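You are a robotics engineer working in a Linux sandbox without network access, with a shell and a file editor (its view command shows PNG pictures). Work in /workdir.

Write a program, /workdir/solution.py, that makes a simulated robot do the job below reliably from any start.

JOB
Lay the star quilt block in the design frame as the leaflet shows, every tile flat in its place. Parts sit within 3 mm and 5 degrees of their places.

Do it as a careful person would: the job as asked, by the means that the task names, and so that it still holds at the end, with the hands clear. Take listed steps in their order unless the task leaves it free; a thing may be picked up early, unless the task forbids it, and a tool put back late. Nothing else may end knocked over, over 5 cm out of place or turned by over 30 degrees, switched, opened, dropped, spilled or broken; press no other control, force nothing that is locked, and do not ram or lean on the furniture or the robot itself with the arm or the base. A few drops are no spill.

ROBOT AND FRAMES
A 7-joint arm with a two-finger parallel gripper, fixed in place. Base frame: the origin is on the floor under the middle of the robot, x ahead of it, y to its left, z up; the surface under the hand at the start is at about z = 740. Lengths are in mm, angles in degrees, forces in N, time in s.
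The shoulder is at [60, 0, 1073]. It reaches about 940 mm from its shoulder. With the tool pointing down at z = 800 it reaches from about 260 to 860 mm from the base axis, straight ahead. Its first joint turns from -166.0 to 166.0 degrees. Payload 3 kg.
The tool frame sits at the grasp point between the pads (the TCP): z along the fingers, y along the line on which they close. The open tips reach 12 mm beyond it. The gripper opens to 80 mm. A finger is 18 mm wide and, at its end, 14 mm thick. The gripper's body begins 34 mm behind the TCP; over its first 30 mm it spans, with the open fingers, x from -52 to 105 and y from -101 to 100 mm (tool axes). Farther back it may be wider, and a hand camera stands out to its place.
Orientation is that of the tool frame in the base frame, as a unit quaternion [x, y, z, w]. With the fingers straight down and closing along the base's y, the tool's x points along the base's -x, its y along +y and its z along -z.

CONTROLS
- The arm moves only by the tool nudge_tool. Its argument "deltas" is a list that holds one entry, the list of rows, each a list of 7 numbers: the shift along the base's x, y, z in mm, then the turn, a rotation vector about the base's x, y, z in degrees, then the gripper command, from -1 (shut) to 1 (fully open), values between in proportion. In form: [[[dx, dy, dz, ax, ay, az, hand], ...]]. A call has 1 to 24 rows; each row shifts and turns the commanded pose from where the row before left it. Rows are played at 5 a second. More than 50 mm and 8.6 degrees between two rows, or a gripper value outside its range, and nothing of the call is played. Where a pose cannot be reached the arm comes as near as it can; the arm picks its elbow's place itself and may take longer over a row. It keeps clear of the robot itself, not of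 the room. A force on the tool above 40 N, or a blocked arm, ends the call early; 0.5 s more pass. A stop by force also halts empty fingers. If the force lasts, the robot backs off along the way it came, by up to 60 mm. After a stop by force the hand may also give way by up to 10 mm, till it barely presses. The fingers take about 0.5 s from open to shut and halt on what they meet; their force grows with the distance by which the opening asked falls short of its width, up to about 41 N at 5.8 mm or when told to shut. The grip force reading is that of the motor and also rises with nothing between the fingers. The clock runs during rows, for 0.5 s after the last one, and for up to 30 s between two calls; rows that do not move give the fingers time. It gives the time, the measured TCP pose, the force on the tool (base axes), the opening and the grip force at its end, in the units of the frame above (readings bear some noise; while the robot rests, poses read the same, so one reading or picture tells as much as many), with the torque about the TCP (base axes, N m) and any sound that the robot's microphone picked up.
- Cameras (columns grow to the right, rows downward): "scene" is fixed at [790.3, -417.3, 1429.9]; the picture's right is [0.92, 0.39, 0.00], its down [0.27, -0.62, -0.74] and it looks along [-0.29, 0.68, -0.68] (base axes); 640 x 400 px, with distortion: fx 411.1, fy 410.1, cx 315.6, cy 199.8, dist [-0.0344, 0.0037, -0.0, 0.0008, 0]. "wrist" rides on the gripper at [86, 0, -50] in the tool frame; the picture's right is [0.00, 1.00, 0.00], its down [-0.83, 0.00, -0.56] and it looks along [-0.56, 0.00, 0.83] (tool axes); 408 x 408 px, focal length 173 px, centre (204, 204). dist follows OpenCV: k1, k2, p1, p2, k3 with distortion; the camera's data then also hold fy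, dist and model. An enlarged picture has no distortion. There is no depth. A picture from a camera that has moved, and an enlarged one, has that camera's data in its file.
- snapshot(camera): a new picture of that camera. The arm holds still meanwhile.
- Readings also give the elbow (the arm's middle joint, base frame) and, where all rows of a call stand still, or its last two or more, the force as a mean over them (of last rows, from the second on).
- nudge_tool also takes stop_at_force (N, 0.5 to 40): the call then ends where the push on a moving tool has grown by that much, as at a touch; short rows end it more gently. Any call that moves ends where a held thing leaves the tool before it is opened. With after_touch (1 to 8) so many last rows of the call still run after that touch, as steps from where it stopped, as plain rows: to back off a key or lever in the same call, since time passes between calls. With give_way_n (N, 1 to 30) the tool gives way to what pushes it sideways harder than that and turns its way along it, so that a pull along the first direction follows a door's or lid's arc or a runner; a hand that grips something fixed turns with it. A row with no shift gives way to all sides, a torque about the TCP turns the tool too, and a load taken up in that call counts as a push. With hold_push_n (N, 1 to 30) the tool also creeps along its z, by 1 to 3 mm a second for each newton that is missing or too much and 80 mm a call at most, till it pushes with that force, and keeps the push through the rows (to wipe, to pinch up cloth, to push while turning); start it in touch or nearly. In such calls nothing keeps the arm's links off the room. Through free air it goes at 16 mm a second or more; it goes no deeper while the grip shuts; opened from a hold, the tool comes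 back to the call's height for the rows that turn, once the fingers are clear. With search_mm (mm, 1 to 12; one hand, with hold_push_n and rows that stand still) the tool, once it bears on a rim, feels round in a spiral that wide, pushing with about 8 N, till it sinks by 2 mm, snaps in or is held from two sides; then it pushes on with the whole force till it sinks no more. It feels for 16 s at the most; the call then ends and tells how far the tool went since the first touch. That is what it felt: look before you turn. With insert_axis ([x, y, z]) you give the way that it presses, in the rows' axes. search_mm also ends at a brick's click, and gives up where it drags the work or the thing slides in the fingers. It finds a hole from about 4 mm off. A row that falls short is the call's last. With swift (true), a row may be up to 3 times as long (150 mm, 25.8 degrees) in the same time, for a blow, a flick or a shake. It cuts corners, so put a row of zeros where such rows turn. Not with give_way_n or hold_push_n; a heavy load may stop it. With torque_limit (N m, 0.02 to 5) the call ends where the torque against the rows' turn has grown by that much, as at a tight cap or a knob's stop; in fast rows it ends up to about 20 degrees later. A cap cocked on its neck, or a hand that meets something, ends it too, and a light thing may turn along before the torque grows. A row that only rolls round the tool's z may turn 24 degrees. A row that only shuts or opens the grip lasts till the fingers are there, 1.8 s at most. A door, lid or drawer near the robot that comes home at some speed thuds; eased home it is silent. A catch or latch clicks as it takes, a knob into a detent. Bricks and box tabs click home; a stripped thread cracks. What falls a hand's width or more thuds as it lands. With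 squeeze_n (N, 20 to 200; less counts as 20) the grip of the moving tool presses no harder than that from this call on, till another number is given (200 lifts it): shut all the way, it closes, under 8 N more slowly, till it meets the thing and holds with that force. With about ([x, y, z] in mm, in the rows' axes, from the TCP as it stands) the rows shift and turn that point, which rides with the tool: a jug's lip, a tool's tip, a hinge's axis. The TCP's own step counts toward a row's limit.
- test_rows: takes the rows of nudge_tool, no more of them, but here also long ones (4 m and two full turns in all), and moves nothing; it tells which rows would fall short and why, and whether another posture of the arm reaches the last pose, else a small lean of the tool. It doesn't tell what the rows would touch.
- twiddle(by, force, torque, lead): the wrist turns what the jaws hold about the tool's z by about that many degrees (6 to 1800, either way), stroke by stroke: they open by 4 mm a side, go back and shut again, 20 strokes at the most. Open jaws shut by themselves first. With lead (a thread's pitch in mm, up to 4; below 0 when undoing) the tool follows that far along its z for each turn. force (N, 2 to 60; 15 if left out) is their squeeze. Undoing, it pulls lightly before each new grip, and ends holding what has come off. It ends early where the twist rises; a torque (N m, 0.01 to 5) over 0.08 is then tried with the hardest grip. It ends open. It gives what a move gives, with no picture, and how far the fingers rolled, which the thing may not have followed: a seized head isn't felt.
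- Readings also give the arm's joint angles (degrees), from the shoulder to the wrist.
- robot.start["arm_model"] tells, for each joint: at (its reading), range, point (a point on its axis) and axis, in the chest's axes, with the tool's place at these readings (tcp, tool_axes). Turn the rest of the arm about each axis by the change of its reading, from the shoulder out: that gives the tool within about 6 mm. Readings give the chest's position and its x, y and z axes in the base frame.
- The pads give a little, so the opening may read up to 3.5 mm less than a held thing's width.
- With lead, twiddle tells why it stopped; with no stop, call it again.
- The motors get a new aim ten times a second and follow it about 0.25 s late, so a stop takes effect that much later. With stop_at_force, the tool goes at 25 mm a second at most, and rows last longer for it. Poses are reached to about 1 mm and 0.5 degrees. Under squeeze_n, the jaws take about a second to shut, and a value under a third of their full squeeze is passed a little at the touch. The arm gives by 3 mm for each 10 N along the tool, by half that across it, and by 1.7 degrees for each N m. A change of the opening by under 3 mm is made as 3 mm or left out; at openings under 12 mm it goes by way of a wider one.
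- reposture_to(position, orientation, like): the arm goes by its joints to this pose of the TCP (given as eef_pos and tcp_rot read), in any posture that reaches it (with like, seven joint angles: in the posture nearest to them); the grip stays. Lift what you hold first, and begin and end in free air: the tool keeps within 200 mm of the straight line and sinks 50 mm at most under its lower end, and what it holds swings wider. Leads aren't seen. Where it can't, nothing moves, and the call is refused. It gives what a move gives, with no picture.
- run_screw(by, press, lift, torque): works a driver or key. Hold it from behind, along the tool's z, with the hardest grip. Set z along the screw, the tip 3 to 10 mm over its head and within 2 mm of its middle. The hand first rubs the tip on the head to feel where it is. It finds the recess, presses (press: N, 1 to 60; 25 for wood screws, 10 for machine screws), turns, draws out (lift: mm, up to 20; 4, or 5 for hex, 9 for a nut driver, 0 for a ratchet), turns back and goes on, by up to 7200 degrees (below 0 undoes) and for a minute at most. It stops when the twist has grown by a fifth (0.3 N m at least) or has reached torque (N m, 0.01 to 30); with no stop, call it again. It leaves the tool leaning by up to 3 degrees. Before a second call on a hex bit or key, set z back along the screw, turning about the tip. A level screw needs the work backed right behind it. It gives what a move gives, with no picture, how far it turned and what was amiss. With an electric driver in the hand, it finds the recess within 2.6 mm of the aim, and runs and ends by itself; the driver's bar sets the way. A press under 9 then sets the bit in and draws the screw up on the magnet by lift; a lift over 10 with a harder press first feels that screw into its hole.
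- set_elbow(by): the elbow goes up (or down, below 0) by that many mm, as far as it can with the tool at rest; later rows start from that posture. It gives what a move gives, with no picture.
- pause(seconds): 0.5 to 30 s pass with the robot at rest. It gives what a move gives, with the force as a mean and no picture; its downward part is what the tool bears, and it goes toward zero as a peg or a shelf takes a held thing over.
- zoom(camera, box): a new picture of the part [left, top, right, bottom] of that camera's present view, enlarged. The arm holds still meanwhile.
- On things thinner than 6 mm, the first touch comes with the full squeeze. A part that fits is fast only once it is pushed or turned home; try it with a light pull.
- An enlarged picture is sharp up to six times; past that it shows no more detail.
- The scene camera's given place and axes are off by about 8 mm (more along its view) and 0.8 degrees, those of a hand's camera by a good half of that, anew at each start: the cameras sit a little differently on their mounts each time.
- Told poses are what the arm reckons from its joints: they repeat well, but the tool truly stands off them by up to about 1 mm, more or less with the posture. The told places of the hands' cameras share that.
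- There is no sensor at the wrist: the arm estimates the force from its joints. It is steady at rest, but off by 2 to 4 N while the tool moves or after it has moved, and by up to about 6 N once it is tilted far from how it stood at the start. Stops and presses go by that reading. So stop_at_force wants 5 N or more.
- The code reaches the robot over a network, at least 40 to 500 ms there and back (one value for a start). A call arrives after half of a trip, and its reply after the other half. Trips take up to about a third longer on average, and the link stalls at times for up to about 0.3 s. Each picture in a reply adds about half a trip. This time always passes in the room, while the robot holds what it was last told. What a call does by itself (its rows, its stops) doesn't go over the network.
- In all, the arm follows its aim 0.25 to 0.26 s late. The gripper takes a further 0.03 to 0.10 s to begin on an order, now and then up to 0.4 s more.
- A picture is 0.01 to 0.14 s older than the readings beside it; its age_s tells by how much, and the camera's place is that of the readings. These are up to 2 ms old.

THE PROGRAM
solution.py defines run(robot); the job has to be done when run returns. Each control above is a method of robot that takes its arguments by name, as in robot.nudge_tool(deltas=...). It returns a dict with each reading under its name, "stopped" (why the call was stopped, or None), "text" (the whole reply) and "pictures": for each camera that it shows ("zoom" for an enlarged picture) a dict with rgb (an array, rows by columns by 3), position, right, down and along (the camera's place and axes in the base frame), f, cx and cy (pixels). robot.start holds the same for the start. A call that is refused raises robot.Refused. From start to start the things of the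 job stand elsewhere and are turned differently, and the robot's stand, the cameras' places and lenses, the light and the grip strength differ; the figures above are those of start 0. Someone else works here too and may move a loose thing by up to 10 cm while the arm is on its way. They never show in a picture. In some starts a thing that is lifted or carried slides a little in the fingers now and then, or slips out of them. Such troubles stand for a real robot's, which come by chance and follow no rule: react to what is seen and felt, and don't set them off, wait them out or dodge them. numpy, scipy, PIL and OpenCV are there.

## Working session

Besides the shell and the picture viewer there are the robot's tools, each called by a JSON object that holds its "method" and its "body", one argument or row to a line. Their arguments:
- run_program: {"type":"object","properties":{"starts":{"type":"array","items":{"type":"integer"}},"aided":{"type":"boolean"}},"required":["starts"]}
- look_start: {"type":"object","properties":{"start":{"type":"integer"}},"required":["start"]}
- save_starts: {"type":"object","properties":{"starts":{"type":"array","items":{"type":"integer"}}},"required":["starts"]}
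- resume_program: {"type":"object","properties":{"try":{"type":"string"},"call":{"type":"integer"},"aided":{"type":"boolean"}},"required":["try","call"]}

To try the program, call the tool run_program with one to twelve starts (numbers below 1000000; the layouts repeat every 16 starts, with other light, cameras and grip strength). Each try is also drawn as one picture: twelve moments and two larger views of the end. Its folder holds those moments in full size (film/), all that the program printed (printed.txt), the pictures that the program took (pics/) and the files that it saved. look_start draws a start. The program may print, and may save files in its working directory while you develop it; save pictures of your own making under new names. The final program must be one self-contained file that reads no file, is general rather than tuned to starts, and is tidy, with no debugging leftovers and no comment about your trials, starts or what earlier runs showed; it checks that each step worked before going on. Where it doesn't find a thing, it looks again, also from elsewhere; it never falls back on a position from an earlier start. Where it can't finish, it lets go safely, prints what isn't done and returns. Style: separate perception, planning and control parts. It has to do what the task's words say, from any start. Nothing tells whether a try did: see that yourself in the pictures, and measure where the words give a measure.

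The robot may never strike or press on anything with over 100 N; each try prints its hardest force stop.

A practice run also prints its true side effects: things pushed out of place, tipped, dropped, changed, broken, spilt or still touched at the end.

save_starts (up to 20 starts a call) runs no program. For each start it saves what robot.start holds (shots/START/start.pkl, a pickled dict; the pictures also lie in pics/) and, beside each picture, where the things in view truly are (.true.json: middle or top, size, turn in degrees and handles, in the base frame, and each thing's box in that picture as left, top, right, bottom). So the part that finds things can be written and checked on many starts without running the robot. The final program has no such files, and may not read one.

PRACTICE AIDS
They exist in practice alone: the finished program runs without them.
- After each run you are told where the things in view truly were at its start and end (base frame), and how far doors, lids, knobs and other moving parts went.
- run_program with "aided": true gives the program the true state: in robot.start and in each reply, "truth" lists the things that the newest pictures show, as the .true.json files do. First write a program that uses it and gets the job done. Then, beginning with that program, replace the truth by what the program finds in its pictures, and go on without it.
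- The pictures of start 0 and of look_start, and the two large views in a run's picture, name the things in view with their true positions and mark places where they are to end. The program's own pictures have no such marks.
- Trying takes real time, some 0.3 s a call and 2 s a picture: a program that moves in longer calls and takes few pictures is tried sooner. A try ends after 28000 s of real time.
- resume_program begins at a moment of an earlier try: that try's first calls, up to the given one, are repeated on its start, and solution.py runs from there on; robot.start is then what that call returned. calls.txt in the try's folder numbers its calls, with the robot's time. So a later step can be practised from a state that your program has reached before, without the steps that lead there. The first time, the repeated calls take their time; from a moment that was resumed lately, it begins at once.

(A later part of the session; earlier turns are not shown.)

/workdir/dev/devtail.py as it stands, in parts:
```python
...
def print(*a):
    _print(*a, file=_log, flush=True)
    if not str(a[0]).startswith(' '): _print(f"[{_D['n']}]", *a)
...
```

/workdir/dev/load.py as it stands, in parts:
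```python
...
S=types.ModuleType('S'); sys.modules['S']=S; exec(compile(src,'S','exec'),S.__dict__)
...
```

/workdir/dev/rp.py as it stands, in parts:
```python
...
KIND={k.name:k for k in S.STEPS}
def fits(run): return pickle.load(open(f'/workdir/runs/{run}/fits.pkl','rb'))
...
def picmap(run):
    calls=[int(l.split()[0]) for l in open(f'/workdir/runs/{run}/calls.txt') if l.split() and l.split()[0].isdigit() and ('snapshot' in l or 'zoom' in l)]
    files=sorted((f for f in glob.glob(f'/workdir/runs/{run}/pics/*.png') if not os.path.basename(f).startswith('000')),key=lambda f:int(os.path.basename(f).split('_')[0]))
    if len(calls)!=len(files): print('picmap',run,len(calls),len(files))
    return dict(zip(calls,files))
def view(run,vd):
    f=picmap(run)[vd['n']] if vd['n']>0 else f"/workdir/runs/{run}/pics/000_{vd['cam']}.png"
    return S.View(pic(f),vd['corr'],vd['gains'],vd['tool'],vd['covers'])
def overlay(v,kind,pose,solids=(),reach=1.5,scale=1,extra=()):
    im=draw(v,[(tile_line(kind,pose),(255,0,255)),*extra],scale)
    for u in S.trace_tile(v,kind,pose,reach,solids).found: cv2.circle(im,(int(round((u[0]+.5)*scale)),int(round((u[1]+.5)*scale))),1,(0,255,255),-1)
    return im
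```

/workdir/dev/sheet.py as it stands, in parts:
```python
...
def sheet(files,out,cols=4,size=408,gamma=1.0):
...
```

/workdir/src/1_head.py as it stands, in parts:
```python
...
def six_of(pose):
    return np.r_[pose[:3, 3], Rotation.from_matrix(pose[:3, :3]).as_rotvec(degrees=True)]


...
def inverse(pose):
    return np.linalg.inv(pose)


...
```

{"method": "run_program", "body": {
  "starts": [200,201,202,203,204,17],
  "aided": true
}}

```text
start 200: the program ran to its end; ended at 1006 s after 581 calls; force stops 0; side effects: none; picture: runs/015_start200/film.png
truly, at the start (base frame, mm): design frame middle [458.0, 552.0, 748.0], turned -44.0 degrees; yellow square tile middle [549.0, 393.0, 751.0], turned -58.0 degrees; red triangle tile middle [239.0, 504.0, 751.0], turned 37.0 degrees; red triangle tile middle [658.0, 494.0, 751.0], turned -83.0 degrees; red triangle tile middle [206.0, 751.0, 751.0], turned -165.0 degrees; red triangle tile middle [617.0, 255.0, 751.0], turned -111.0 degrees; cream triangle tile middle [328.0, 429.0, 751.0], turned 95.0 degrees; cream triangle tile middle [386.0, 726.0, 751.0], turned -170.0 degrees; cream triangle tile middle [327.0, 832.0, 751.0], turned 50.0 degrees; cream triangle tile middle [61.0, 773.0, 751.0], turned 55.0 degrees; blue square tile middle [268.0, 644.0, 751.0], turned -135.0 degrees; blue square tile middle [484.0, 237.0, 751.0], turned 43.0 degrees; blue square tile middle [137.0, 625.0, 751.0], turned -78.0 degrees; blue square tile middle [781.0, 244.0, 751.0], turned 81.0 degrees
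truly, at the end (base frame, mm): design frame middle [458.0, 552.0, 748.0], turned -44.0 degrees; yellow square tile middle [458.0, 551.0, 760.0], turned -44.0 degrees; red triangle tile middle [415.0, 592.0, 760.0], turned 46.0 degrees; red triangle tile middle [499.0, 595.0, 760.0], turned -44.0 degrees; red triangle tile middle [417.0, 508.0, 760.0], turned 136.0 degrees; red triangle tile middle [501.0, 510.0, 760.0], turned -134.0 degrees; cream triangle tile middle [416.0, 508.0, 760.0], turned -44.0 degrees; cream triangle tile middle [415.0, 593.0, 761.0], turned -134.0 degrees; cream triangle tile middle [501.0, 510.0, 761.0], turned 46.0 degrees; cream triangle tile middle [500.0, 596.0, 760.0], turned 136.0 degrees; blue square tile middle [543.0, 554.0, 761.0], turned -134.0 degrees; blue square tile middle [370.0, 696.0, 752.0], turned 47.0 degrees; blue square tile middle [373.0, 550.0, 761.0], turned -44.0 degrees; blue square tile middle [460.0, 467.0, 760.0], turned 46.0 degrees
-0. ] -1.0 tilt 0 8.4s
[55] MOVED@55 from [644. 498.] [705.61 476.2  739.39  -0.48   0.19 -79.27] 0.6s
[68] STAGED red in frame [  76.  -78. -103.] ([584.0, 547.0, 768.0], 0)
[68] A red tile needs another go: staged drop.
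[77] tumbled@[74, 77] [566.16 549.46 756.73  -1.16   0.25 -58.54] sl 1.1 143 0.62 | truth off [-1.  -1.1  0.7] -1.5 tilt 0 6.6s
[88] A red tile needs another go: the tile slipped out of the fingers.
[96] tumbled@[93, 96] [473.98 588.71 757.22 -10.52  14.25 -11.39] sl 17.7 145 0.64 | truth off [-2.7 -3.6 19.2] -1.9 tilt 18 6.2s
[129] SLID red [ 0.1  0.3 -0.  -0.9 -0.4 -2.6]
[276] STAGED blue in frame [-54.  18.   3.] ([407.0, 537.0, 776.0], 18)
[276] A blue tile needs another go: staged drop.
[284] tumbled@[281, 284] [404.36 532.59 765.55   7.21  23.29 144.33] sl 18.3 218 0.93 | truth off [-2.6 -4.4  9.6] -1.1 tilt 18 6.0s
[359] STAGED blue in frame [ -6. -15.  -1.] ([461.0, 529.0, 779.0], 19)
[359] A blue tile needs another go: staged drop.
[367] tumbled@[364, 367] [460.85 531.61 768.31  13.83 -14.63  49.9 ] sl 19.5 189 0.72 | truth off [-0.2  2.6 12.3] -1.6 tilt 19 7.2s
[380] SLID blue [-0.1 -0.5 -6.5 -1.2  0.2  0.5]
[380] A blue tile needs another go: it has slid too far in the fingers.
[397] A blue tile needs another go: it is not where it was seen.
[407] A blue tile needs another go: it is not where it was seen.
[417] A blue tile needs another go: it is not where it was seen.
[429] A blue tile needs another go: it is not where it was seen.
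[439] A blue tile needs another go: it is not where it was seen.
[451] A blue tile needs another go: it is not where it was seen.
[461] A blue tile needs another go: it is not where it was seen.
[471] A blue tile needs another go: it is not where it was seen.
[483] A blue tile needs another go: it is not where it was seen.
[493] A blue tile needs another go: it is not where it was seen.
[503] A blue tile needs another go: it is not where it was seen.
[515] A blue tile needs another go: it is not where it was seen.
[525] A blue tile needs another go: it is not where it was seen.
[537] A blue tile needs another go: it is not where it was seen.
[547] A blue tile needs another go: it is not where it was seen.
[557] A blue tile needs another go: it is not where it was seen.
[569] A blue tile needs another go: it is not where it was seen.
[579] A blue tile needs another go: it is not where it was seen.
[579] Stopped: a blue tile can't be laid.
[581] Not done: tiles still to lay: blue
[581] real time 4107

start 201: the program ran to its end; ended at 436 s after 361 calls; force stops 0; side effects: none; picture: runs/015_start201/film.png
truly, at the start (base frame, mm): design frame middle [527.0, 456.0, 748.0], turned -45.0 degrees; yellow square tile middle [650.0, 273.0, 751.0], turned 105.0 degrees; red triangle tile middle [264.0, 481.0, 751.0], turned -149.0 degrees; red triangle tile middle [556.0, 193.0, 751.0], turned 147.0 degrees; red triangle tile middle [329.0, 656.0, 751.0], turned -166.0 degrees; red triangle tile middle [710.0, 87.0, 751.0], turned 106.0 degrees; cream triangle tile middle [498.0, 257.0, 751.0], turned 153.0 degrees; cream triangle tile middle [437.0, 700.0, 751.0], turned 70.0 degrees; cream triangle tile middle [396.0, 369.0, 751.0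], turned -48.0 degrees; cream triangle tile middle [129.0, 679.0, 751.0], turned 151.0 degrees; blue square tile middle [229.0, 596.0, 751.0], turned 27.0 degrees; blue square tile middle [808.0, 251.0, 751.0], turned -99.0 degrees; blue square tile middle [189.0, 772.0, 751.0], turned 57.0 degrees; blue square tile middle [714.0, 368.0, 751.0], turned -4.0 degrees
truly, at the end (base frame, mm): design frame middle [527.0, 456.0, 748.0], turned -45.0 degrees; yellow square tile middle [527.0, 456.0, 760.0], turned 135.0 degrees; red triangle tile middle [570.0, 498.0, 760.0], turned -45.0 degrees; red triangle tile middle [485.0, 498.0, 760.0], turned 45.0 degrees; red triangle tile middle [569.0, 413.0, 760.0], turned -135.0 degrees; red triangle tile middle [485.0, 414.0, 760.0], turned 135.0 degrees; cream triangle tile middle [484.0, 499.0, 760.0], turned -135.0 degrees; cream triangle tile middle [569.0, 413.0, 761.0], turned 45.0 degrees; cream triangle tile middle [484.0, 414.0, 761.0], turned -45.0 degrees; cream triangle tile middle [570.0, 499.0, 761.0], turned 135.0 degrees; blue square tile middle [612.0, 457.0, 761.0], turned 45.0 degrees; blue square tile middle [527.0, 541.0, 761.0], turned -135.0 degrees; blue square tile middle [442.0, 457.0, 761.0], turned 45.0 degrees; blue square tile middle [526.0, 371.0, 761.0], turned -45.0 degrees
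[23] STAGED yellow in frame [-19. -98. -13.] ([582.0, 372.0, 768.0], 0)
[23] A yellow tile needs another go: staged drop.
[31] tumbled@[28, 31] [583.62 372.75 757.27  -1.09   0.97 121.14] sl 1.2 201 0.63 | truth off [1.6 0.7 1.3] 0.1 tilt 0 8.4s
[145] STAGED cream in frame [ 64. 120.  17.] ([475.0, 612.0, 752.0], 0)
[145] A cream tile needs another go: staged drop.
[153] tumbled@[150, 153] [480.12 595.46 740.95  -1.16   0.13  57.03] sl 1.1 225 0.99 | truth off [1.5 0.3 1. ] 0.0 tilt 0 7.6s
[183] STAGED cream in frame [48. 48. 92.] ([510.0, 519.0, 767.0], 15)
[183] A cream tile needs another go: staged drop.
[191] tumbled@[188, 191] [526.47 519.13 754.04   6.06  19.33 141.55] sl 15.4 177 0.80 | truth off [-0.6 -2.3  6. ] -0.3 tilt 15 8.8s
[264] SLID blue [-0.2  0.5 -1.7  0.7 -1.  -2.4]
[361] The star quilt block is laid.
[361] real time 2275

start 202: the program ran to its end; ended at 651 s after 393 calls; force stops 0; side effects: none; picture: runs/015_start202/film.png
truly, at the start (base frame, mm): design frame middle [593.0, 422.0, 748.0], turned -63.0 degrees; yellow square tile middle [877.0, 304.0, 751.0], turned -129.0 degrees; red triangle tile middle [413.0, 526.0, 751.0], turned 166.0 degrees; red triangle tile middle [715.0, 246.0, 751.0], turned 13.0 degrees; red triangle tile middle [299.0, 484.0, 751.0], turned 49.0 degrees; red triangle tile middle [817.0, 20.0, 751.0], turned -104.0 degrees; cream triangle tile middle [676.0, 127.0, 751.0], turned 80.0 degrees; cream triangle tile middle [314.0, 599.0, 751.0], turned 111.0 degrees; cream triangle tile middle [428.0, 720.0, 751.0], turned -61.0 degrees; cream triangle tile middle [140.0, 665.0, 751.0], turned -91.0 degrees; blue square tile middle [427.0, 301.0, 751.0], turned -166.0 degrees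; blue square tile middle [787.0, 181.0, 751.0], turned -34.0 degrees; blue square tile middle [337.0, 782.0, 751.0], turned -10.0 degrees; blue square tile middle [545.0, 212.0, 751.0], turned -125.0 degrees
truly, at the end (base frame, mm): design frame middle [593.0, 422.0, 748.0], turned -63.0 degrees; yellow square tile middle [593.0, 421.0, 760.0], turned -153.0 degrees; red triangle tile middle [540.0, 394.0, 760.0], turned 117.0 degrees; red triangle tile middle [566.0, 474.0, 760.0], turned 27.0 degrees; red triangle tile middle [645.0, 449.0, 760.0], turned -63.0 degrees; red triangle tile middle [621.0, 368.0, 761.0], turned -153.0 degrees; cream triangle tile middle [646.0, 449.0, 761.0], turned 117.0 degrees; cream triangle tile middle [620.0, 368.0, 761.0], turned 27.0 degrees; cream triangle tile middle [540.0, 394.0, 760.0], turned -63.0 degrees; cream triangle tile middle [566.0, 475.0, 761.0], turned -153.0 degrees; blue square tile middle [619.0, 501.0, 761.0], turned 117.0 degrees; blue square tile middle [567.0, 341.0, 761.0], turned -63.0 degrees; blue square tile middle [512.0, 448.0, 761.0], turned -63.0 degrees; blue square tile middle [674.0, 395.0, 761.0], turned -153.0 degrees
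[43] STAGED red in frame [-9. 14. -2.] ([576.0, 455.0, 768.0], 0)
[43] A red tile needs another go: staged drop.
[51] tumbled@[48, 51] [570.5  438.97 757.87  -1.51   1.5   31.77] sl 2.1 106 0.54 | truth off [-1.3  0.7  0.9] 0.8 tilt 0 6.5s
[103] STAGED red in frame [-50.  -3.  92.] ([534.0, 402.0, 762.0], 3)
[103] A red tile needs another go: staged drop.
[111] tumbled@[108, 111] [548.9  399.31 750.94   3.46  -0.92 119.97] sl 3.0 116 0.51 | truth off [-1.8  1.8  1.9] -0.0 tilt 3 6.7s
[264] STAGED blue in frame [-43. -95.   4.] ([616.0, 298.0, 762.0], 23)
[264] A blue tile needs another go: staged drop.
[272] tumbled@[269, 272] [612.89 302.9  751.96  23.7  -14.33 117.12] sl 23.0 203 0.71 | truth off [-3.1  4.9 13. ] 0.0 tilt 23 7.3s
[304] STAGED blue in frame [ -39. -112.   14.] ([615.0, 289.0, 760.0], 19)
[304] A blue tile needs another go: staged drop.
[312] tumbled@[309, 312] [612.44 293.49 750.37  20.02 -12.13 120.23] sl 19.3 219 0.69 | truth off [-2.6  4.5 11.4] 0.7 tilt 19 7.9s
[344] STAGED blue in frame [-89.   9. -46.] ([489.0, 378.0, 767.0], 26)
[344] A blue tile needs another go: staged drop.
[352] tumbled@[349, 352] [491.85 381.47 757.28  16.19 -19.22 -19.23] sl 25.0 201 0.72 | truth off [ 2.8  3.5 18.3] -0.3 tilt 26 6.4s
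[393] The star quilt block is laid.
[393] real time 2784

start 203: the program ran to its end; ended at 450 s after 362 calls; force stops 0; side effects: none; picture: runs/015_start203/film.png
truly, at the start (base frame, mm): design frame middle [456.0, 389.0, 748.0], turned -46.0 degrees; yellow square tile middle [597.0, 160.0, 751.0], turned 48.0 degrees; red triangle tile middle [256.0, 332.0, 751.0], turned 18.0 degrees; red triangle tile middle [653.0, 307.0, 751.0], turned -15.0 degrees; red triangle tile middle [116.0, 598.0, 751.0], turned 77.0 degrees; red triangle tile middle [644.0, 0.0, 751.0], turned 88.0 degrees; cream triangle tile middle [494.0, 129.0, 751.0], turned -99.0 degrees; cream triangle tile middle [409.0, 622.0, 751.0], turned -127.0 degrees; cream triangle tile middle [5.0, 582.0, 751.0], turned -129.0 degrees; cream triangle tile middle [197.0, 461.0, 751.0], turned 105.0 degrees; blue square tile middle [285.0, 530.0, 751.0], turned 16.0 degrees; blue square tile middle [717.0, 186.0, 751.0], turned -50.0 degrees; blue square tile middle [318.0, 692.0, 751.0], turned -173.0 degrees; blue square tile middle [779.0, 115.0, 751.0], turned -93.0 degrees; leaflet middle [707.0, 512.0, 873.0], turned -48.0 degrees
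truly, at the end (base frame, mm): design frame middle [456.0, 389.0, 748.0], turned -46.0 degrees; yellow square tile middle [456.0, 388.0, 760.0], turned 44.0 degrees; red triangle tile middle [499.0, 430.0, 761.0], turned -46.0 degrees; red triangle tile middle [416.0, 432.0, 760.0], turned 43.0 degrees; red triangle tile middle [497.0, 345.0, 760.0], turned -136.0 degrees; red triangle tile middle [413.0, 348.0, 760.0], turned 134.0 degrees; cream triangle tile middle [500.0, 430.0, 761.0], turned 134.0 degrees; cream triangle tile middle [415.0, 433.0, 760.0], turned -136.0 degrees; cream triangle tile middle [413.0, 347.0, 761.0], turned -47.0 degrees; cream triangle tile middle [498.0, 345.0, 761.0], turned 44.0 degrees; blue square tile middle [542.0, 386.0, 761.0], turned -46.0 degrees; blue square tile middle [458.0, 474.0, 761.0], turned -47.0 degrees; blue square tile middle [455.0, 304.0, 761.0], turned -136.0 degrees; blue square tile middle [372.0, 391.0, 761.0], turned -136.0 degrees; leaflet middle [707.0, 512.0, 873.0], turned -48.0 degrees
[83] STAGED red in frame [ 11.  24. -81.] ([464.0, 434.0, 768.0], 12)
[83] A red tile needs another go: staged drop.
[91] tumbled@[88, 91] [445.33 430.56 757.39 -12.31  -4.05 -42.74] sl 12.7 116 0.64 | truth off [-1.4 -2.5  9.4] -0.2 tilt 12 6.1s
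[126] STAGED red in frame [-34. 117. 122.] ([310.0, 455.0, 752.0], 0)
[126] A red tile needs another go: staged drop.
[134] tumbled@[131, 134] [326.18 455.21 740.77   1.08   1.15 140.49] sl 1.2 113 0.58 | truth off [-1.  -1.3  0.8] 0.5 tilt 0 6.1s
[204] STAGED cream in frame [-73.  71.  30.] ([348.0, 403.0, 767.0], 14)
[204] A cream tile needs another go: staged drop.
[212] tumbled@[209, 212] [354.32 388.74 753.22  10.66   9.68  82.  ] sl 13.2 196 0.86 | truth off [-4.1 -0.5  5.2] 0.4 tilt 14 9.0s
[325] A blue tile needs another go: it is not where it was seen.
[362] The star quilt block is laid.
[362] real time 2154

start 204: the program ran to its end; ended at 516 s after 402 calls; force stops 0; side effects: none; picture: runs/015_start204/film.png
truly, at the start (base frame, mm): design frame middle [604.0, 275.0, 748.0], turned -48.0 degrees; yellow square tile middle [515.0, 133.0, 751.0], turned -129.0 degrees; red triangle tile middle [397.0, 362.0, 751.0], turned 71.0 degrees; red triangle tile middle [684.0, 129.0, 751.0], turned 141.0 degrees; red triangle tile middle [221.0, 492.0, 751.0], turned -17.0 degrees; red triangle tile middle [860.0, -36.0, 751.0], turned 77.0 degrees; cream triangle tile middle [812.0, 194.0, 751.0], turned -132.0 degrees; cream triangle tile middle [523.0, 520.0, 751.0], turned -124.0 degrees; cream triangle tile middle [426.0, 486.0, 751.0], turned -171.0 degrees; cream triangle tile middle [490.0, 626.0, 751.0], turned -79.0 degrees; blue square tile middle [212.0, 625.0, 751.0], turned 73.0 degrees; blue square tile middle [754.0, 73.0, 751.0], turned -157.0 degrees; blue square tile middle [315.0, 415.0, 751.0], turned 62.0 degrees; blue square tile middle [896.0, 83.0, 751.0], turned 179.0 degrees
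truly, at the end (base frame, mm): design frame middle [604.0, 275.0, 748.0], turned -48.0 degrees; yellow square tile middle [604.0, 275.0, 760.0], turned -138.0 degrees; red triangle tile middle [648.0, 315.0, 761.0], turned -48.0 degrees; red triangle tile middle [559.0, 236.0, 760.0], turned 131.0 degrees; red triangle tile middle [644.0, 232.0, 760.0], turned -138.0 degrees; red triangle tile middle [564.0, 319.0, 760.0], turned 42.0 degrees; cream triangle tile middle [565.0, 320.0, 761.0], turned -138.0 degrees; cream triangle tile middle [649.0, 315.0, 761.0], turned 132.0 degrees; cream triangle tile middle [645.0, 231.0, 760.0], turned 41.0 degrees; cream triangle tile middle [559.0, 235.0, 760.0], turned -49.0 degrees; blue square tile middle [600.0, 190.0, 761.0], turned 42.0 degrees; blue square tile middle [520.0, 280.0, 761.0], turned -138.0 degrees; blue square tile middle [689.0, 270.0, 761.0], turned 42.0 degrees; blue square tile middle [609.0, 360.0, 761.0], turned -138.0 degrees
[61] STAGED red in frame [-13.  37.   1.] ([576.0, 319.0, 769.0], 20)
[61] A red tile needs another go: staged drop.
[69] tumbled@[66, 69] [572.17 306.45 755.21   0.74 -19.07  12.17] sl 19.0 112 0.54 | truth off [5.6 1.9 7.2] 0.5 tilt 20 6.3s
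[101] STAGED red in frame [-48. -12.  90.] ([558.0, 235.0, 761.0], 0)
[101] A red tile needs another go: staged drop.
[109] tumbled@[106, 109] None 6.3s
[112] tumbled@[106, 109, 112] None 13.8s
[116] tumbled@[106, 109, 112, 116] [577.2  234.19 750.53  -1.3    0.51 132.42] sl 1.1 226 0.50 | truth off [2.  0.1 1.5] 0.4 tilt 0 22.5s
[147] STAGED red in frame [-13.  84. -41.] ([550.0, 343.0, 768.0], 2)
[147] A red tile needs another go: staged drop.
[155] tumbled@[152, 155] [542.9  329.35 757.76  -1.71   1.66  14.23] sl 2.4 130 0.57 | truth off [1.8 1.1 2.8] 0.2 tilt 2 6.3s
[229] STAGED cream in frame [ 87.  79. 126.] ([600.0, 378.0, 765.0], 11)
[229] A cream tile needs another go: staged drop.
[237] tumbled@[234, 237] [616.68 389.55 757.22  -0.14 -15.66 164.18] sl 10.8 199 0.83 | truth off [1.7 2.9 9.2] -0.0 tilt 11 8.3s
[316] STAGED blue in frame [-46. -62.  -7.] ([607.0, 197.0, 765.0], 9)
[316] A blue tile needs another go: staged drop.
[324] tumbled@[321, 324] [609.67 198.7  753.84   3.01  -8.89  41.44] sl 9.2 217 0.74 | truth off [2.7 1.7 4.8] 0.6 tilt 9 7.1s
[402] The star quilt block is laid.
[402] real time 2574

start 17: the program ran to its end; ended at 1507 s after 593 calls; force stops 0; side effects: none; picture: runs/015_start17/film.png
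truly, at the start (base frame, mm): design frame middle [546.0, 484.0, 748.0], turned -56.0 degrees; yellow square tile middle [604.0, 270.0, 751.0], turned -9.0 degrees; red triangle tile middle [383.0, 386.0, 751.0], turned 31.0 degrees; red triangle tile middle [677.0, 349.0, 751.0], turned 3.0 degrees; red triangle tile middle [454.0, 733.0, 751.0], turned -59.0 degrees; red triangle tile middle [685.0, 203.0, 751.0], turned 164.0 degrees; cream triangle tile middle [523.0, 210.0, 751.0], turned 160.0 degrees; cream triangle tile middle [231.0, 555.0, 751.0], turned 87.0 degrees; cream triangle tile middle [358.0, 646.0, 751.0], turned 9.0 degrees; cream triangle tile middle [244.0, 685.0, 751.0], turned 133.0 degrees; blue square tile middle [313.0, 763.0, 751.0], turned 24.0 degrees; blue square tile middle [836.0, 292.0, 751.0], turned 116.0 degrees; blue square tile middle [291.0, 482.0, 751.0], turned 56.0 degrees; blue square tile middle [789.0, 115.0, 751.0], turned -35.0 degrees
truly, at the end (base frame, mm): design frame middle [546.0, 484.0, 748.0], turned -56.0 degrees; yellow square tile middle [546.0, 483.0, 760.0], turned 34.0 degrees; red triangle tile middle [597.0, 517.0, 760.0], turned -55.0 degrees; red triangle tile middle [513.0, 533.0, 760.0], turned 34.0 degrees; red triangle tile middle [580.0, 435.0, 760.0], turned -146.0 degrees; red triangle tile middle [497.0, 450.0, 761.0], turned 124.0 degrees; cream triangle tile middle [597.0, 518.0, 760.0], turned 125.0 degrees; cream triangle tile middle [496.0, 450.0, 761.0], turned -56.0 degrees; cream triangle tile middle [580.0, 435.0, 760.0], turned 34.0 degrees; cream triangle tile middle [512.0, 534.0, 760.0], turned -146.0 degrees; blue square tile middle [531.0, 401.0, 761.0], turned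 35.0 degrees; blue square tile middle [463.0, 500.0, 761.0], turned 124.0 degrees; blue square tile middle [562.0, 567.0, 761.0], turned 124.0 degrees; blue square tile middle [630.0, 468.0, 761.0], turned -56.0 degrees
e needs another go: staged drop.
[352] tumbled@[349, 352] [544.91 536.55 763.08  12.01   6.31  56.62] sl 13.0 194 0.80 | truth off [-2.1  2.6  6.1] -0.1 tilt 13 6.8s
[408] tumbled@[405, 408] None 5.7s
[411] tumbled@[405, 408, 411] None 11.5s
[415] tumbled@[405, 408, 411, 415] None 19.9s
[415] A red tile needs another go: it is not where it was seen.
[424] tumbled@[421, 424] None 5.4s
[427] tumbled@[421, 424, 427] None 11.8s
[431] tumbled@[421, 424, 427, 431] None 19.6s
[431] A red tile needs another go: it is not where it was seen.
[440] tumbled@[437, 440] None 5.3s
[443] tumbled@[437, 440, 443] None 12.4s
[447] tumbled@[437, 440, 443, 447] None 20.8s
[447] A red tile needs another go: it is not where it was seen.
[456] tumbled@[453, 456] None 5.6s
[459] tumbled@[453, 456, 459] None 12.1s
[463] tumbled@[453, 456, 459, 463] None 19.7s
[463] A red tile needs another go: it is not where it was seen.
[472] tumbled@[469, 472] None 4.8s
[475] tumbled@[469, 472, 475] None 13.4s
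[479] tumbled@[469, 472, 475, 479] None 23.1s
[479] A red tile needs another go: it is not where it was seen.
[488] tumbled@[485, 488] None 5.5s
[491] tumbled@[485, 488, 491] None 12.0s
[495] tumbled@[485, 488, 491, 495] None 21.2s
[495] A red tile needs another go: it is not where it was seen.
[504] tumbled@[501, 504] None 5.8s
[507] tumbled@[501, 504, 507] None 11.6s
[511] tumbled@[501, 504, 507, 511] None 21.3s
[511] A red tile needs another go: it is not where it was seen.
[520] tumbled@[517, 520] None 6.0s
[523] tumbled@[517, 520, 523] None 12.9s
[527] tumbled@[517, 520, 523, 527] None 21.6s
[527] A red tile needs another go: it is not where it was seen.
[536] tumbled@[533, 536] None 5.7s
[539] tumbled@[533, 536, 539] None 12.1s
[543] tumbled@[533, 536, 539, 543] None 20.9s
[543] A red tile needs another go: it is not where it was seen.
[552] tumbled@[549, 552] None 5.7s
[555] tumbled@[549, 552, 555] None 12.1s
[559] tumbled@[549, 552, 555, 559] None 21.6s
[559] A red tile needs another go: it is not where it was seen.
[568] tumbled@[565, 568] None 5.9s
[571] tumbled@[565, 568, 571] None 11.8s
[575] tumbled@[565, 568, 571, 575] None 21.7s
[575] A red tile needs another go: it is not where it was seen.
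[584] tumbled@[581, 584] None 5.6s
[587] tumbled@[581, 584, 587] None 12.7s
[591] tumbled@[581, 584, 587, 591] None 21.1s
[591] A red tile needs another go: it is not where it was seen.
[591] Stopped: a red tile can't be laid.
[593] Not done: tiles still to lay: red
[593] real time 5365
```

```bash
cd /workdir; grep -n "" runs/015_start200/log.txt | sed -n '/SLID blue/,+42p' | cut -c1-210; echo; head -30 runs/015_start17/printed.txt | cut -c1-170; grep -n "refit@\(38\|39\|40\)" runs/015_start17/log.txt | cut -c1-170
```

```text
415:SLID blue [-0.1 -0.5 -6.5 -1.2  0.2  0.5]
416:A blue tile needs another go: it has slid too far in the fingers.
417:  #381 497.3 rows 2 d [ 0.   0.  26.6] at [457.9, 634.9, 834.8] F [-0.8, -1.5, -0.3] w 11.9 q [ 51  53  10  73 -10  55 -66] 
418:  #382 498.5 rows 3 d [-87.7  61.  -20.1] at [370.9, 694.9, 814.7] F [1.7, -0.9, -1.5] w 11.9 q [ 58  58  11  68 -10  54 -58] 
419:  #383 501.6 rows 12 d [ -0.1   0.1 -47. ] at [370.1, 695.0, 768.2] F [1.1, -0.8, 0.5] w 11.9 q [ 58  63  11  66 -11  52 -58] 
420:   release; in frame [ 40.88 165.18   0.45  -0.15  -0.12   0.55] bias -0.6 -0.8 0.9
421:  #384 502.6 rows 1 d [0. 0. 0.] at [370.2, 695.0, 768.3] F [1.1, -0.8, 0.7] w 24.8 q [ 58  63  11  66 -11  52 -58] 
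422:  #385 503.7 rows 2 d [ 0.   0.  41.1] at [370.6, 694.8, 808.7] F [-0.5, -0.1, -0.3] w 24.8 q [ 58  58  12  68 -11  54 -58] 
423:   tiles@386 b(369,694)!! 2.8s
424:  #387 509.4 rows 10 d [  18.7 -240.8  225.1] at [389.2, 453.8, 1034.0] F [0.8, 1.7, -1.3] w 24.8 q [ 54   4   0 119   0  57  -1] 
425:   tiles@388 b(369,694)!! 2.9s
426:  #389 514.4 rows 6 d [ 140.5   94.7 -180. ] at [530.3, 548.8, 854.9] F [-0.3, -1.1, 0.1] w 24.8 q [52 45 -3 83  3 52 -2] 
427:  #391 517.8 rows 10 d [-0.1  0.  -0.2] at [530.0, 549.0, 854.2] F [-1.1, -1.9, -0.3] w 24.8 q [ 40  46  12  83 -12  52 -74] 
428:  #393 523.5 rows 21 d [-0.1 -0.  -0. ] at [529.5, 549.5, 854.0] F [-1.2, 0.1, 1.7] w 24.8 q [ 63  47 -18  83  16  53  72] 
429:  #395 529.8 rows 24 d [ 0.  -0.1 -0. ] at [529.8, 549.5, 854.7] F [0.2, -1.5, 1.3] w 24.8 q [  36   47   18   82  -16   53 -102] 
430:  #396 531.4 rows 5 d [-0.1 -0.1 -0.1] at [529.1, 548.6, 854.4] F [-0.4, -0.2, 2.5] w 24.8 q [  30   49   25   82  -23   54 -138] 
431:A blue tile needs another go: it is not where it was seen.
432:   tiles@398 b(369,694)!! b(373,532)! b(445,460)! 2.9s
433:  #399 539.8 rows 18 d [-155.9  -15.9   -0. ] at [373.0, 532.9, 854.3] F [0.3, -0.7, 1.3] w 24.8 q [ 57  29   3 112  -2  38   1] 
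434:  #401 543.6 rows 11 d [ 0.1  0.  -0. ] at [373.2, 532.5, 854.3] F [-1.8, 0.7, -1.5] w 24.8 q [ 43  30  17 112 -13  40 -72] 
435:  #403 549.4 rows 21 d [ 0.1  0.1 -0. ] at [373.5, 533.0, 854.4] F [-1.0, 0.7, -1.1] w 24.8 q [ 73  30 -14 112  11  39  73] 
436:  #405 555.8 rows 24 d [ 0.  -0.  -0.1] at [372.6, 532.6, 854.5] F [-1.4, -1.5, 0.4] w 24.8 q [ 38  31  22 112 -18  40 -99] 
437:  #406 557.4 rows 5 d [ 0.2  0.1 -0.1] at [373.7, 532.7, 853.8] F [0.3, -0.8, 0.0] w 24.8 q [  32   33   29  111  -23   41 -135] 
438:A blue tile needs another go: it is not where it was seen.
439:   tiles@408 b(369,694)!! b(445,460)! 3.0s
440:  #409 566.2 rows 20 d [ 72.  -71.9   0. ] at [445.0, 460.8, 854.2] F [-1.0, -0.5, -0.2] w 24.8 q [ 51  27  -1 116   1  37   0] 
441:  #411 569.9 rows 11 d [ 0.1  0.  -0. ] at [445.5, 460.0, 854.7] F [-2.1, -0.2, -0.3] w 24.8 q [ 37  27  13 116 -10  38 -73] 
442:  #413 575.6 rows 21 d [ 0.   0.2 -0.1] at [445.3, 460.5, 854.7] F [-1.4, -0.1, 0.9] w 24.8 q [ 65  28 -15 116  11  37  73] 
443:  #415 582.0 rows 24 d [ 0.   0.1 -0.1] at [445.2, 460.2, 854.4] F [-0.7, 0.6, 1.9] w 24.8 q [  32   28   19  116  -14   38 -101] 
444:  #416 583.6 rows 5 d [ 0.1  0.2 -0.1] at [445.4, 461.1, 853.5] F [-1.6, 0.3, 0.5] w 24.8 q [  24   30   26  116  -21   39 -136] 
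445:A blue tile needs another go: it is not where it was seen.
446:   tiles@418 b(369,694)!! 3.0s
447:  #419 592.1 rows 19 d [-56.5  -6.6 180.1] at [388.5, 455.1, 1034.5] F [-0.7, -1.2, -0.3] w 24.8 q [ 38   5  17 119  -2  57   2] 
448:   tiles@420 b(369,694)!! 3.1s
449:  #421 597.3 rows 5 d [ -15.4   78.5 -180.1] at [373.0, 534.2, 854.6] F [-0.2, -1.8, 1.0] w 24.8 q [ 47  30  13 112 -11  39   7] 
450:  #423 601.0 rows 11 d [ 0.1 -0.2 -0.1] at [372.5, 533.7, 854.6] F [-1.6, 1.1, -0.8] w 24.8 q [ 32  33  28 111 -23  42 -65] 
451:  #425 606.7 rows 21 d [ 0.2 -0.2 -0.1] at [372.9, 533.9, 854.3] F [0.3, 1.3, 0.5] w 24.8 q [ 60  29   0 112   0  39  80] 
452:  #427 612.9 rows 24 d [ 0.1 -0.2 -0. ] at [372.5, 534.0, 854.5] F [2.9, -0.1, -1.2] w 24.8 q [ 27  34  34 111 -28  42 -93] 
453:  #428 614.6 rows 5 d [ 0.2 -0.2 -0.1] at [373.6, 533.9, 854.2] F [-1.0, -0.5, 1.1] w 24.8 q [  21   38   41  110  -34   45 -128] 
454:A blue tile needs another go: it is not where it was seen.
455:   tiles@430 b(369,694)!! b(445,460)! 3.0s
456:  #431 623.4 rows 20 d [ 72.  -72.2  -0. ] at [444.8, 461.6, 854.9] F [-1.2, 0.1, 0.4] w 24.8 q [ 38  27  12 116  -9  37   6] 
457:  #433 627.1 rows 11 d [ 0.1 -0.1 -0.2] at [445.0, 461.6, 854.8] F [1.9, -0.2, -0.5] w 24.8 q [ 26  30  25 116 -20  39 -67] 

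[156] A cream tile needs another go: it does not seem to lie flat in its place.
[163] tumbled@[160, 163] [574.96 418.85 750.94   1.6    0.8   35.74] sl 1.8 150 0.62 | truth off [-1.   0.8  1.9] 0.7 tilt 0 9.2s
[183] A cream tile needs another go: it does not seem to lie flat in its place.
[190] tumbled@[187, 190] [576.36 418.94 749.57  -0.41  -0.94  34.18] sl 1.0 147 0.62 | truth off [-0.4  0.9  0.6] 0.2 tilt 0 9.1s
[210] A cream tile needs another go: it does not seem to lie flat in its place.
[217] tumbled@[214, 217] [478.2  453.84 749.85   0.08   0.26 -55.48] sl 0.3 211 0.91 | truth off [-0.9  0.5  0.9] 0.5 tilt 0 6.6s
[228] STAGED cream in frame [-26. -99. 105.] ([582.0, 356.0, 764.0], 30)
[228] A cream tile needs another go: staged drop.
[236] tumbled@[233, 236] [591.89 365.48 747.93  39.41  -9.9  146.12] sl 30.1 141 0.80 | truth off [-6.8  5.   8.9] 0.5 tilt 30 8.0s
[344] STAGED blue in frame [21. 72.  3.] ([547.0, 534.0, 774.0], 13)
[344] A blue tile needs another go: staged drop.
[352] tumbled@[349, 352] [544.91 536.55 763.08  12.01   6.31  56.62] sl 13.0 194 0.80 | truth off [-2.1  2.6  6.1] -0.1 tilt 13 6.8s
[408] tumbled@[405, 408] None 5.7s
[411] tumbled@[405, 408, 411] None 11.5s
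[415] tumbled@[405, 408, 411, 415] None 19.9s
[415] A red tile needs another go: it is not where it was seen.
[424] tumbled@[421, 424] None 5.4s
[427] tumbled@[421, 424, 427] None 11.8s
[431] tumbled@[421, 424, 427, 431] None 19.6s
[431] A red tile needs another go: it is not where it was seen.
[440] tumbled@[437, 440] None 5.3s
[443] tumbled@[437, 440, 443] None 12.4s
[447] tumbled@[437, 440, 443, 447] None 20.8s
[447] A red tile needs another go: it is not where it was seen.
[456] tumbled@[453, 456] None 5.6s
[459] tumbled@[453, 456, 459] None 12.1s
[463] tumbled@[453, 456, 459, 463] None 19.7s
[463] A red tile needs another go: it is not where it was seen.
[472] tumbled@[469, 472] None 4.8s
[475] tumbled@[469, 472, 475] None 13.4s
410:    refit@380 red sp1.5 d [ 0.41  0.5   2.12 -0.14 -0.26 -0.29] 68 0.57 z 751.1 sl 0.3 0.2s | truth off [-1.1  0.8  2.1] 0.5 tilt 0
411:    refit@381 cream sp1.5 d [ 0.09 -0.27  0.67  0.18 -0.07 -0.29] 110 0.92 z 749.7 sl 0.2 0.3s | truth off [-0.4  0.2  0.7] 0.5 tilt 0
412:    refit@382 blue sp1.5 d [ 0.07 -0.72  0.42  0.01 -0.04  0.01] 157 0.98 z 749.4 sl 0.0 0.2s | truth off [-0.5  0.4  0.4] 0.8 tilt 0
413:    refit@383 red sp1.5 d [-1.22  0.01 -1.33  0.12  0.42 -0.32] 74 0.67 z 747.7 sl 0.4 0.2s | truth off [ 0.5  1.6 -1.3] 0.5 tilt 0
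414:    refit@384 cream sp1.5 d [ 0.67  0.85  0.47 -0.13 -0.02 -0.26] 109 0.91 z 749.5 sl 0.1 0.3s | truth off [-0.1  1.3  0.5] 0.5 tilt 0
415:    refit@385 blue sp1.5 d [-0.78 -0.43  0.04  0.25 -0.24 -0.04] 160 1.00 z 749.0 sl 0.3 0.2s | truth off [-0.2  1.1  0. ] -0.3 tilt 0
416:    refit@386 red sp1.5 d [ 0.73  2.57 -1.54 -0.1   0.16  0.06] 79 0.69 z 747.5 sl 0.2 0.2s | truth off [-0.1  3.  -1.5] -0.2 tilt 0
417:    refit@387 cream sp1.5 d [-0.18 -0.27  0.92  0.01 -0.07  0.07] 87 0.89 z 749.9 sl 0.1 0.3s | truth off [-1.7  0.9  0.9] -0.2 tilt 0
418:    refit@388 blue sp1.5 d [ 0.6  -0.18  0.13 -0.06  0.18 -0.08] 137 0.98 z 749.1 sl 0.2 0.2s | truth off [-0.9  1.2  0.1] 0.7 tilt 0
421:    refit@391 red sp1.5 d [ 0.13  0.49  0.1  -0.04 -0.09  0.01] 50 0.47 z 749.1 sl 0.1 0.3s | truth off [-1.8  1.1  0.1] 0.8 tilt 0
422:    refit@392 cream sp1.5 d [ 0.36 -0.65  0.76 -0.38  0.15 -0.02] 88 0.97 z 749.8 sl 0.4 0.2s | truth off [-1.6  0.6  0.8] 0.7 tilt 0
423:    refit@393 red sp1.5 d [ 0.95 -0.13  0.79  0.14 -0.21 -0.33] 58 0.52 z 749.8 sl 0.3 0.2s | truth off [-0.9  1.5  0.8] 0.4 tilt 0
424:    refit@394 red sp1.5 d [ 0.34  1.2  -0.5   0.1  -0.07  0.08] 84 0.77 z 748.5 sl 0.1 0.2s | truth off [-1.4  2.4 -0.5] -0.2 tilt 0
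427:    refit@397 red sp1.5 d [ 0.3   0.26  2.49  0.02 -0.44 -0.14] 81 0.68 z 751.5 sl 0.4 0.2s | truth off [-1.9  1.2  2.5] 0.6 tilt 0
431:    refit@401 red sp1.5 d [-0.44  0.59  0.22  0.12  0.02 -0.02] 39 0.35 z 749.2 sl 0.1 0.2s | truth off [-1.9  1.4  0.2] 0.7 tilt 0
```

```bash
cd /workdir/dev; cat > an16.py <<'EOF'
from rp import *
run=sys.argv[1]; pm=picmap(run); a,b=int(sys.argv[2]),int(sys.argv[3])
fs=[f for n,f in pm.items() if a<=n<=b]; print([ (n,os.path.basename(f)) for n,f in pm.items() if a<=n<=b])
sheet(fs,'/tmp/a.png',4,400)
EOF
python3 an16.py 015_start200 379 408
```

```text
[(379, '410_wrist.png'), (380, '411_zoom.png'), (386, '417_scene.png'), (388, '419_wrist.png'), (390, '421_wrist.png'), (392, '423_wrist.png'), (394, '425_wrist.png'), (397, '429_wrist.png'), (398, '430_scene.png'), (400, '432_wrist.png'), (402, '434_wrist.png'), (404, '436_wrist.png'), (407, '439_wrist.png'), (408, '440_scene.png')]
```

```bash
cd /workdir/dev; cat > an17.py <<'EOF'
from rp import *
run=sys.argv[1]; ns=[int(a) for a in sys.argv[2:]]; ims=[]
for e in fits(run):
    if e['what']=='tile' and e['view']['n'] in ns:
        v=view(run,e['view']); k=KIND[e['kind']]
        ims.append(overlay(v,k,e['pose'],e['solids'],scale=2))
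        im=(v.rgb@np.array(k.contrasts,np.float32).T).min(-1); ims.append(np.dstack([np.clip(im/np.percentile(im,97)*150+80,0,255).astype(np.uint8)]*3))
        print(e['view']['n'],e['count'],e['share'],S.six_of(S.inverse(e['guess'])@e['pose']))
sheet(ims,'/tmp/a.png',4,480)
EOF
python3 an17.py 015_start17 380 391 397 401 386 383
```

```text
380 68 0.5666666666666667 [ 0.41  0.5   2.12 -0.14 -0.26 -0.29]
383 74 0.6727272727272727 [-1.22  0.01 -1.33  0.12  0.42 -0.32]
386 79 0.6929824561403509 [ 0.73  2.57 -1.54 -0.1   0.16  0.06]
391 50 0.4672897196261682 [ 0.13  0.49  0.1  -0.04 -0.09  0.01]
397 81 0.675 [ 0.3   0.26  2.49  0.02 -0.44 -0.14]
401 39 0.35454545454545455 [-0.44  0.59  0.22  0.12  0.02 -0.02]
```

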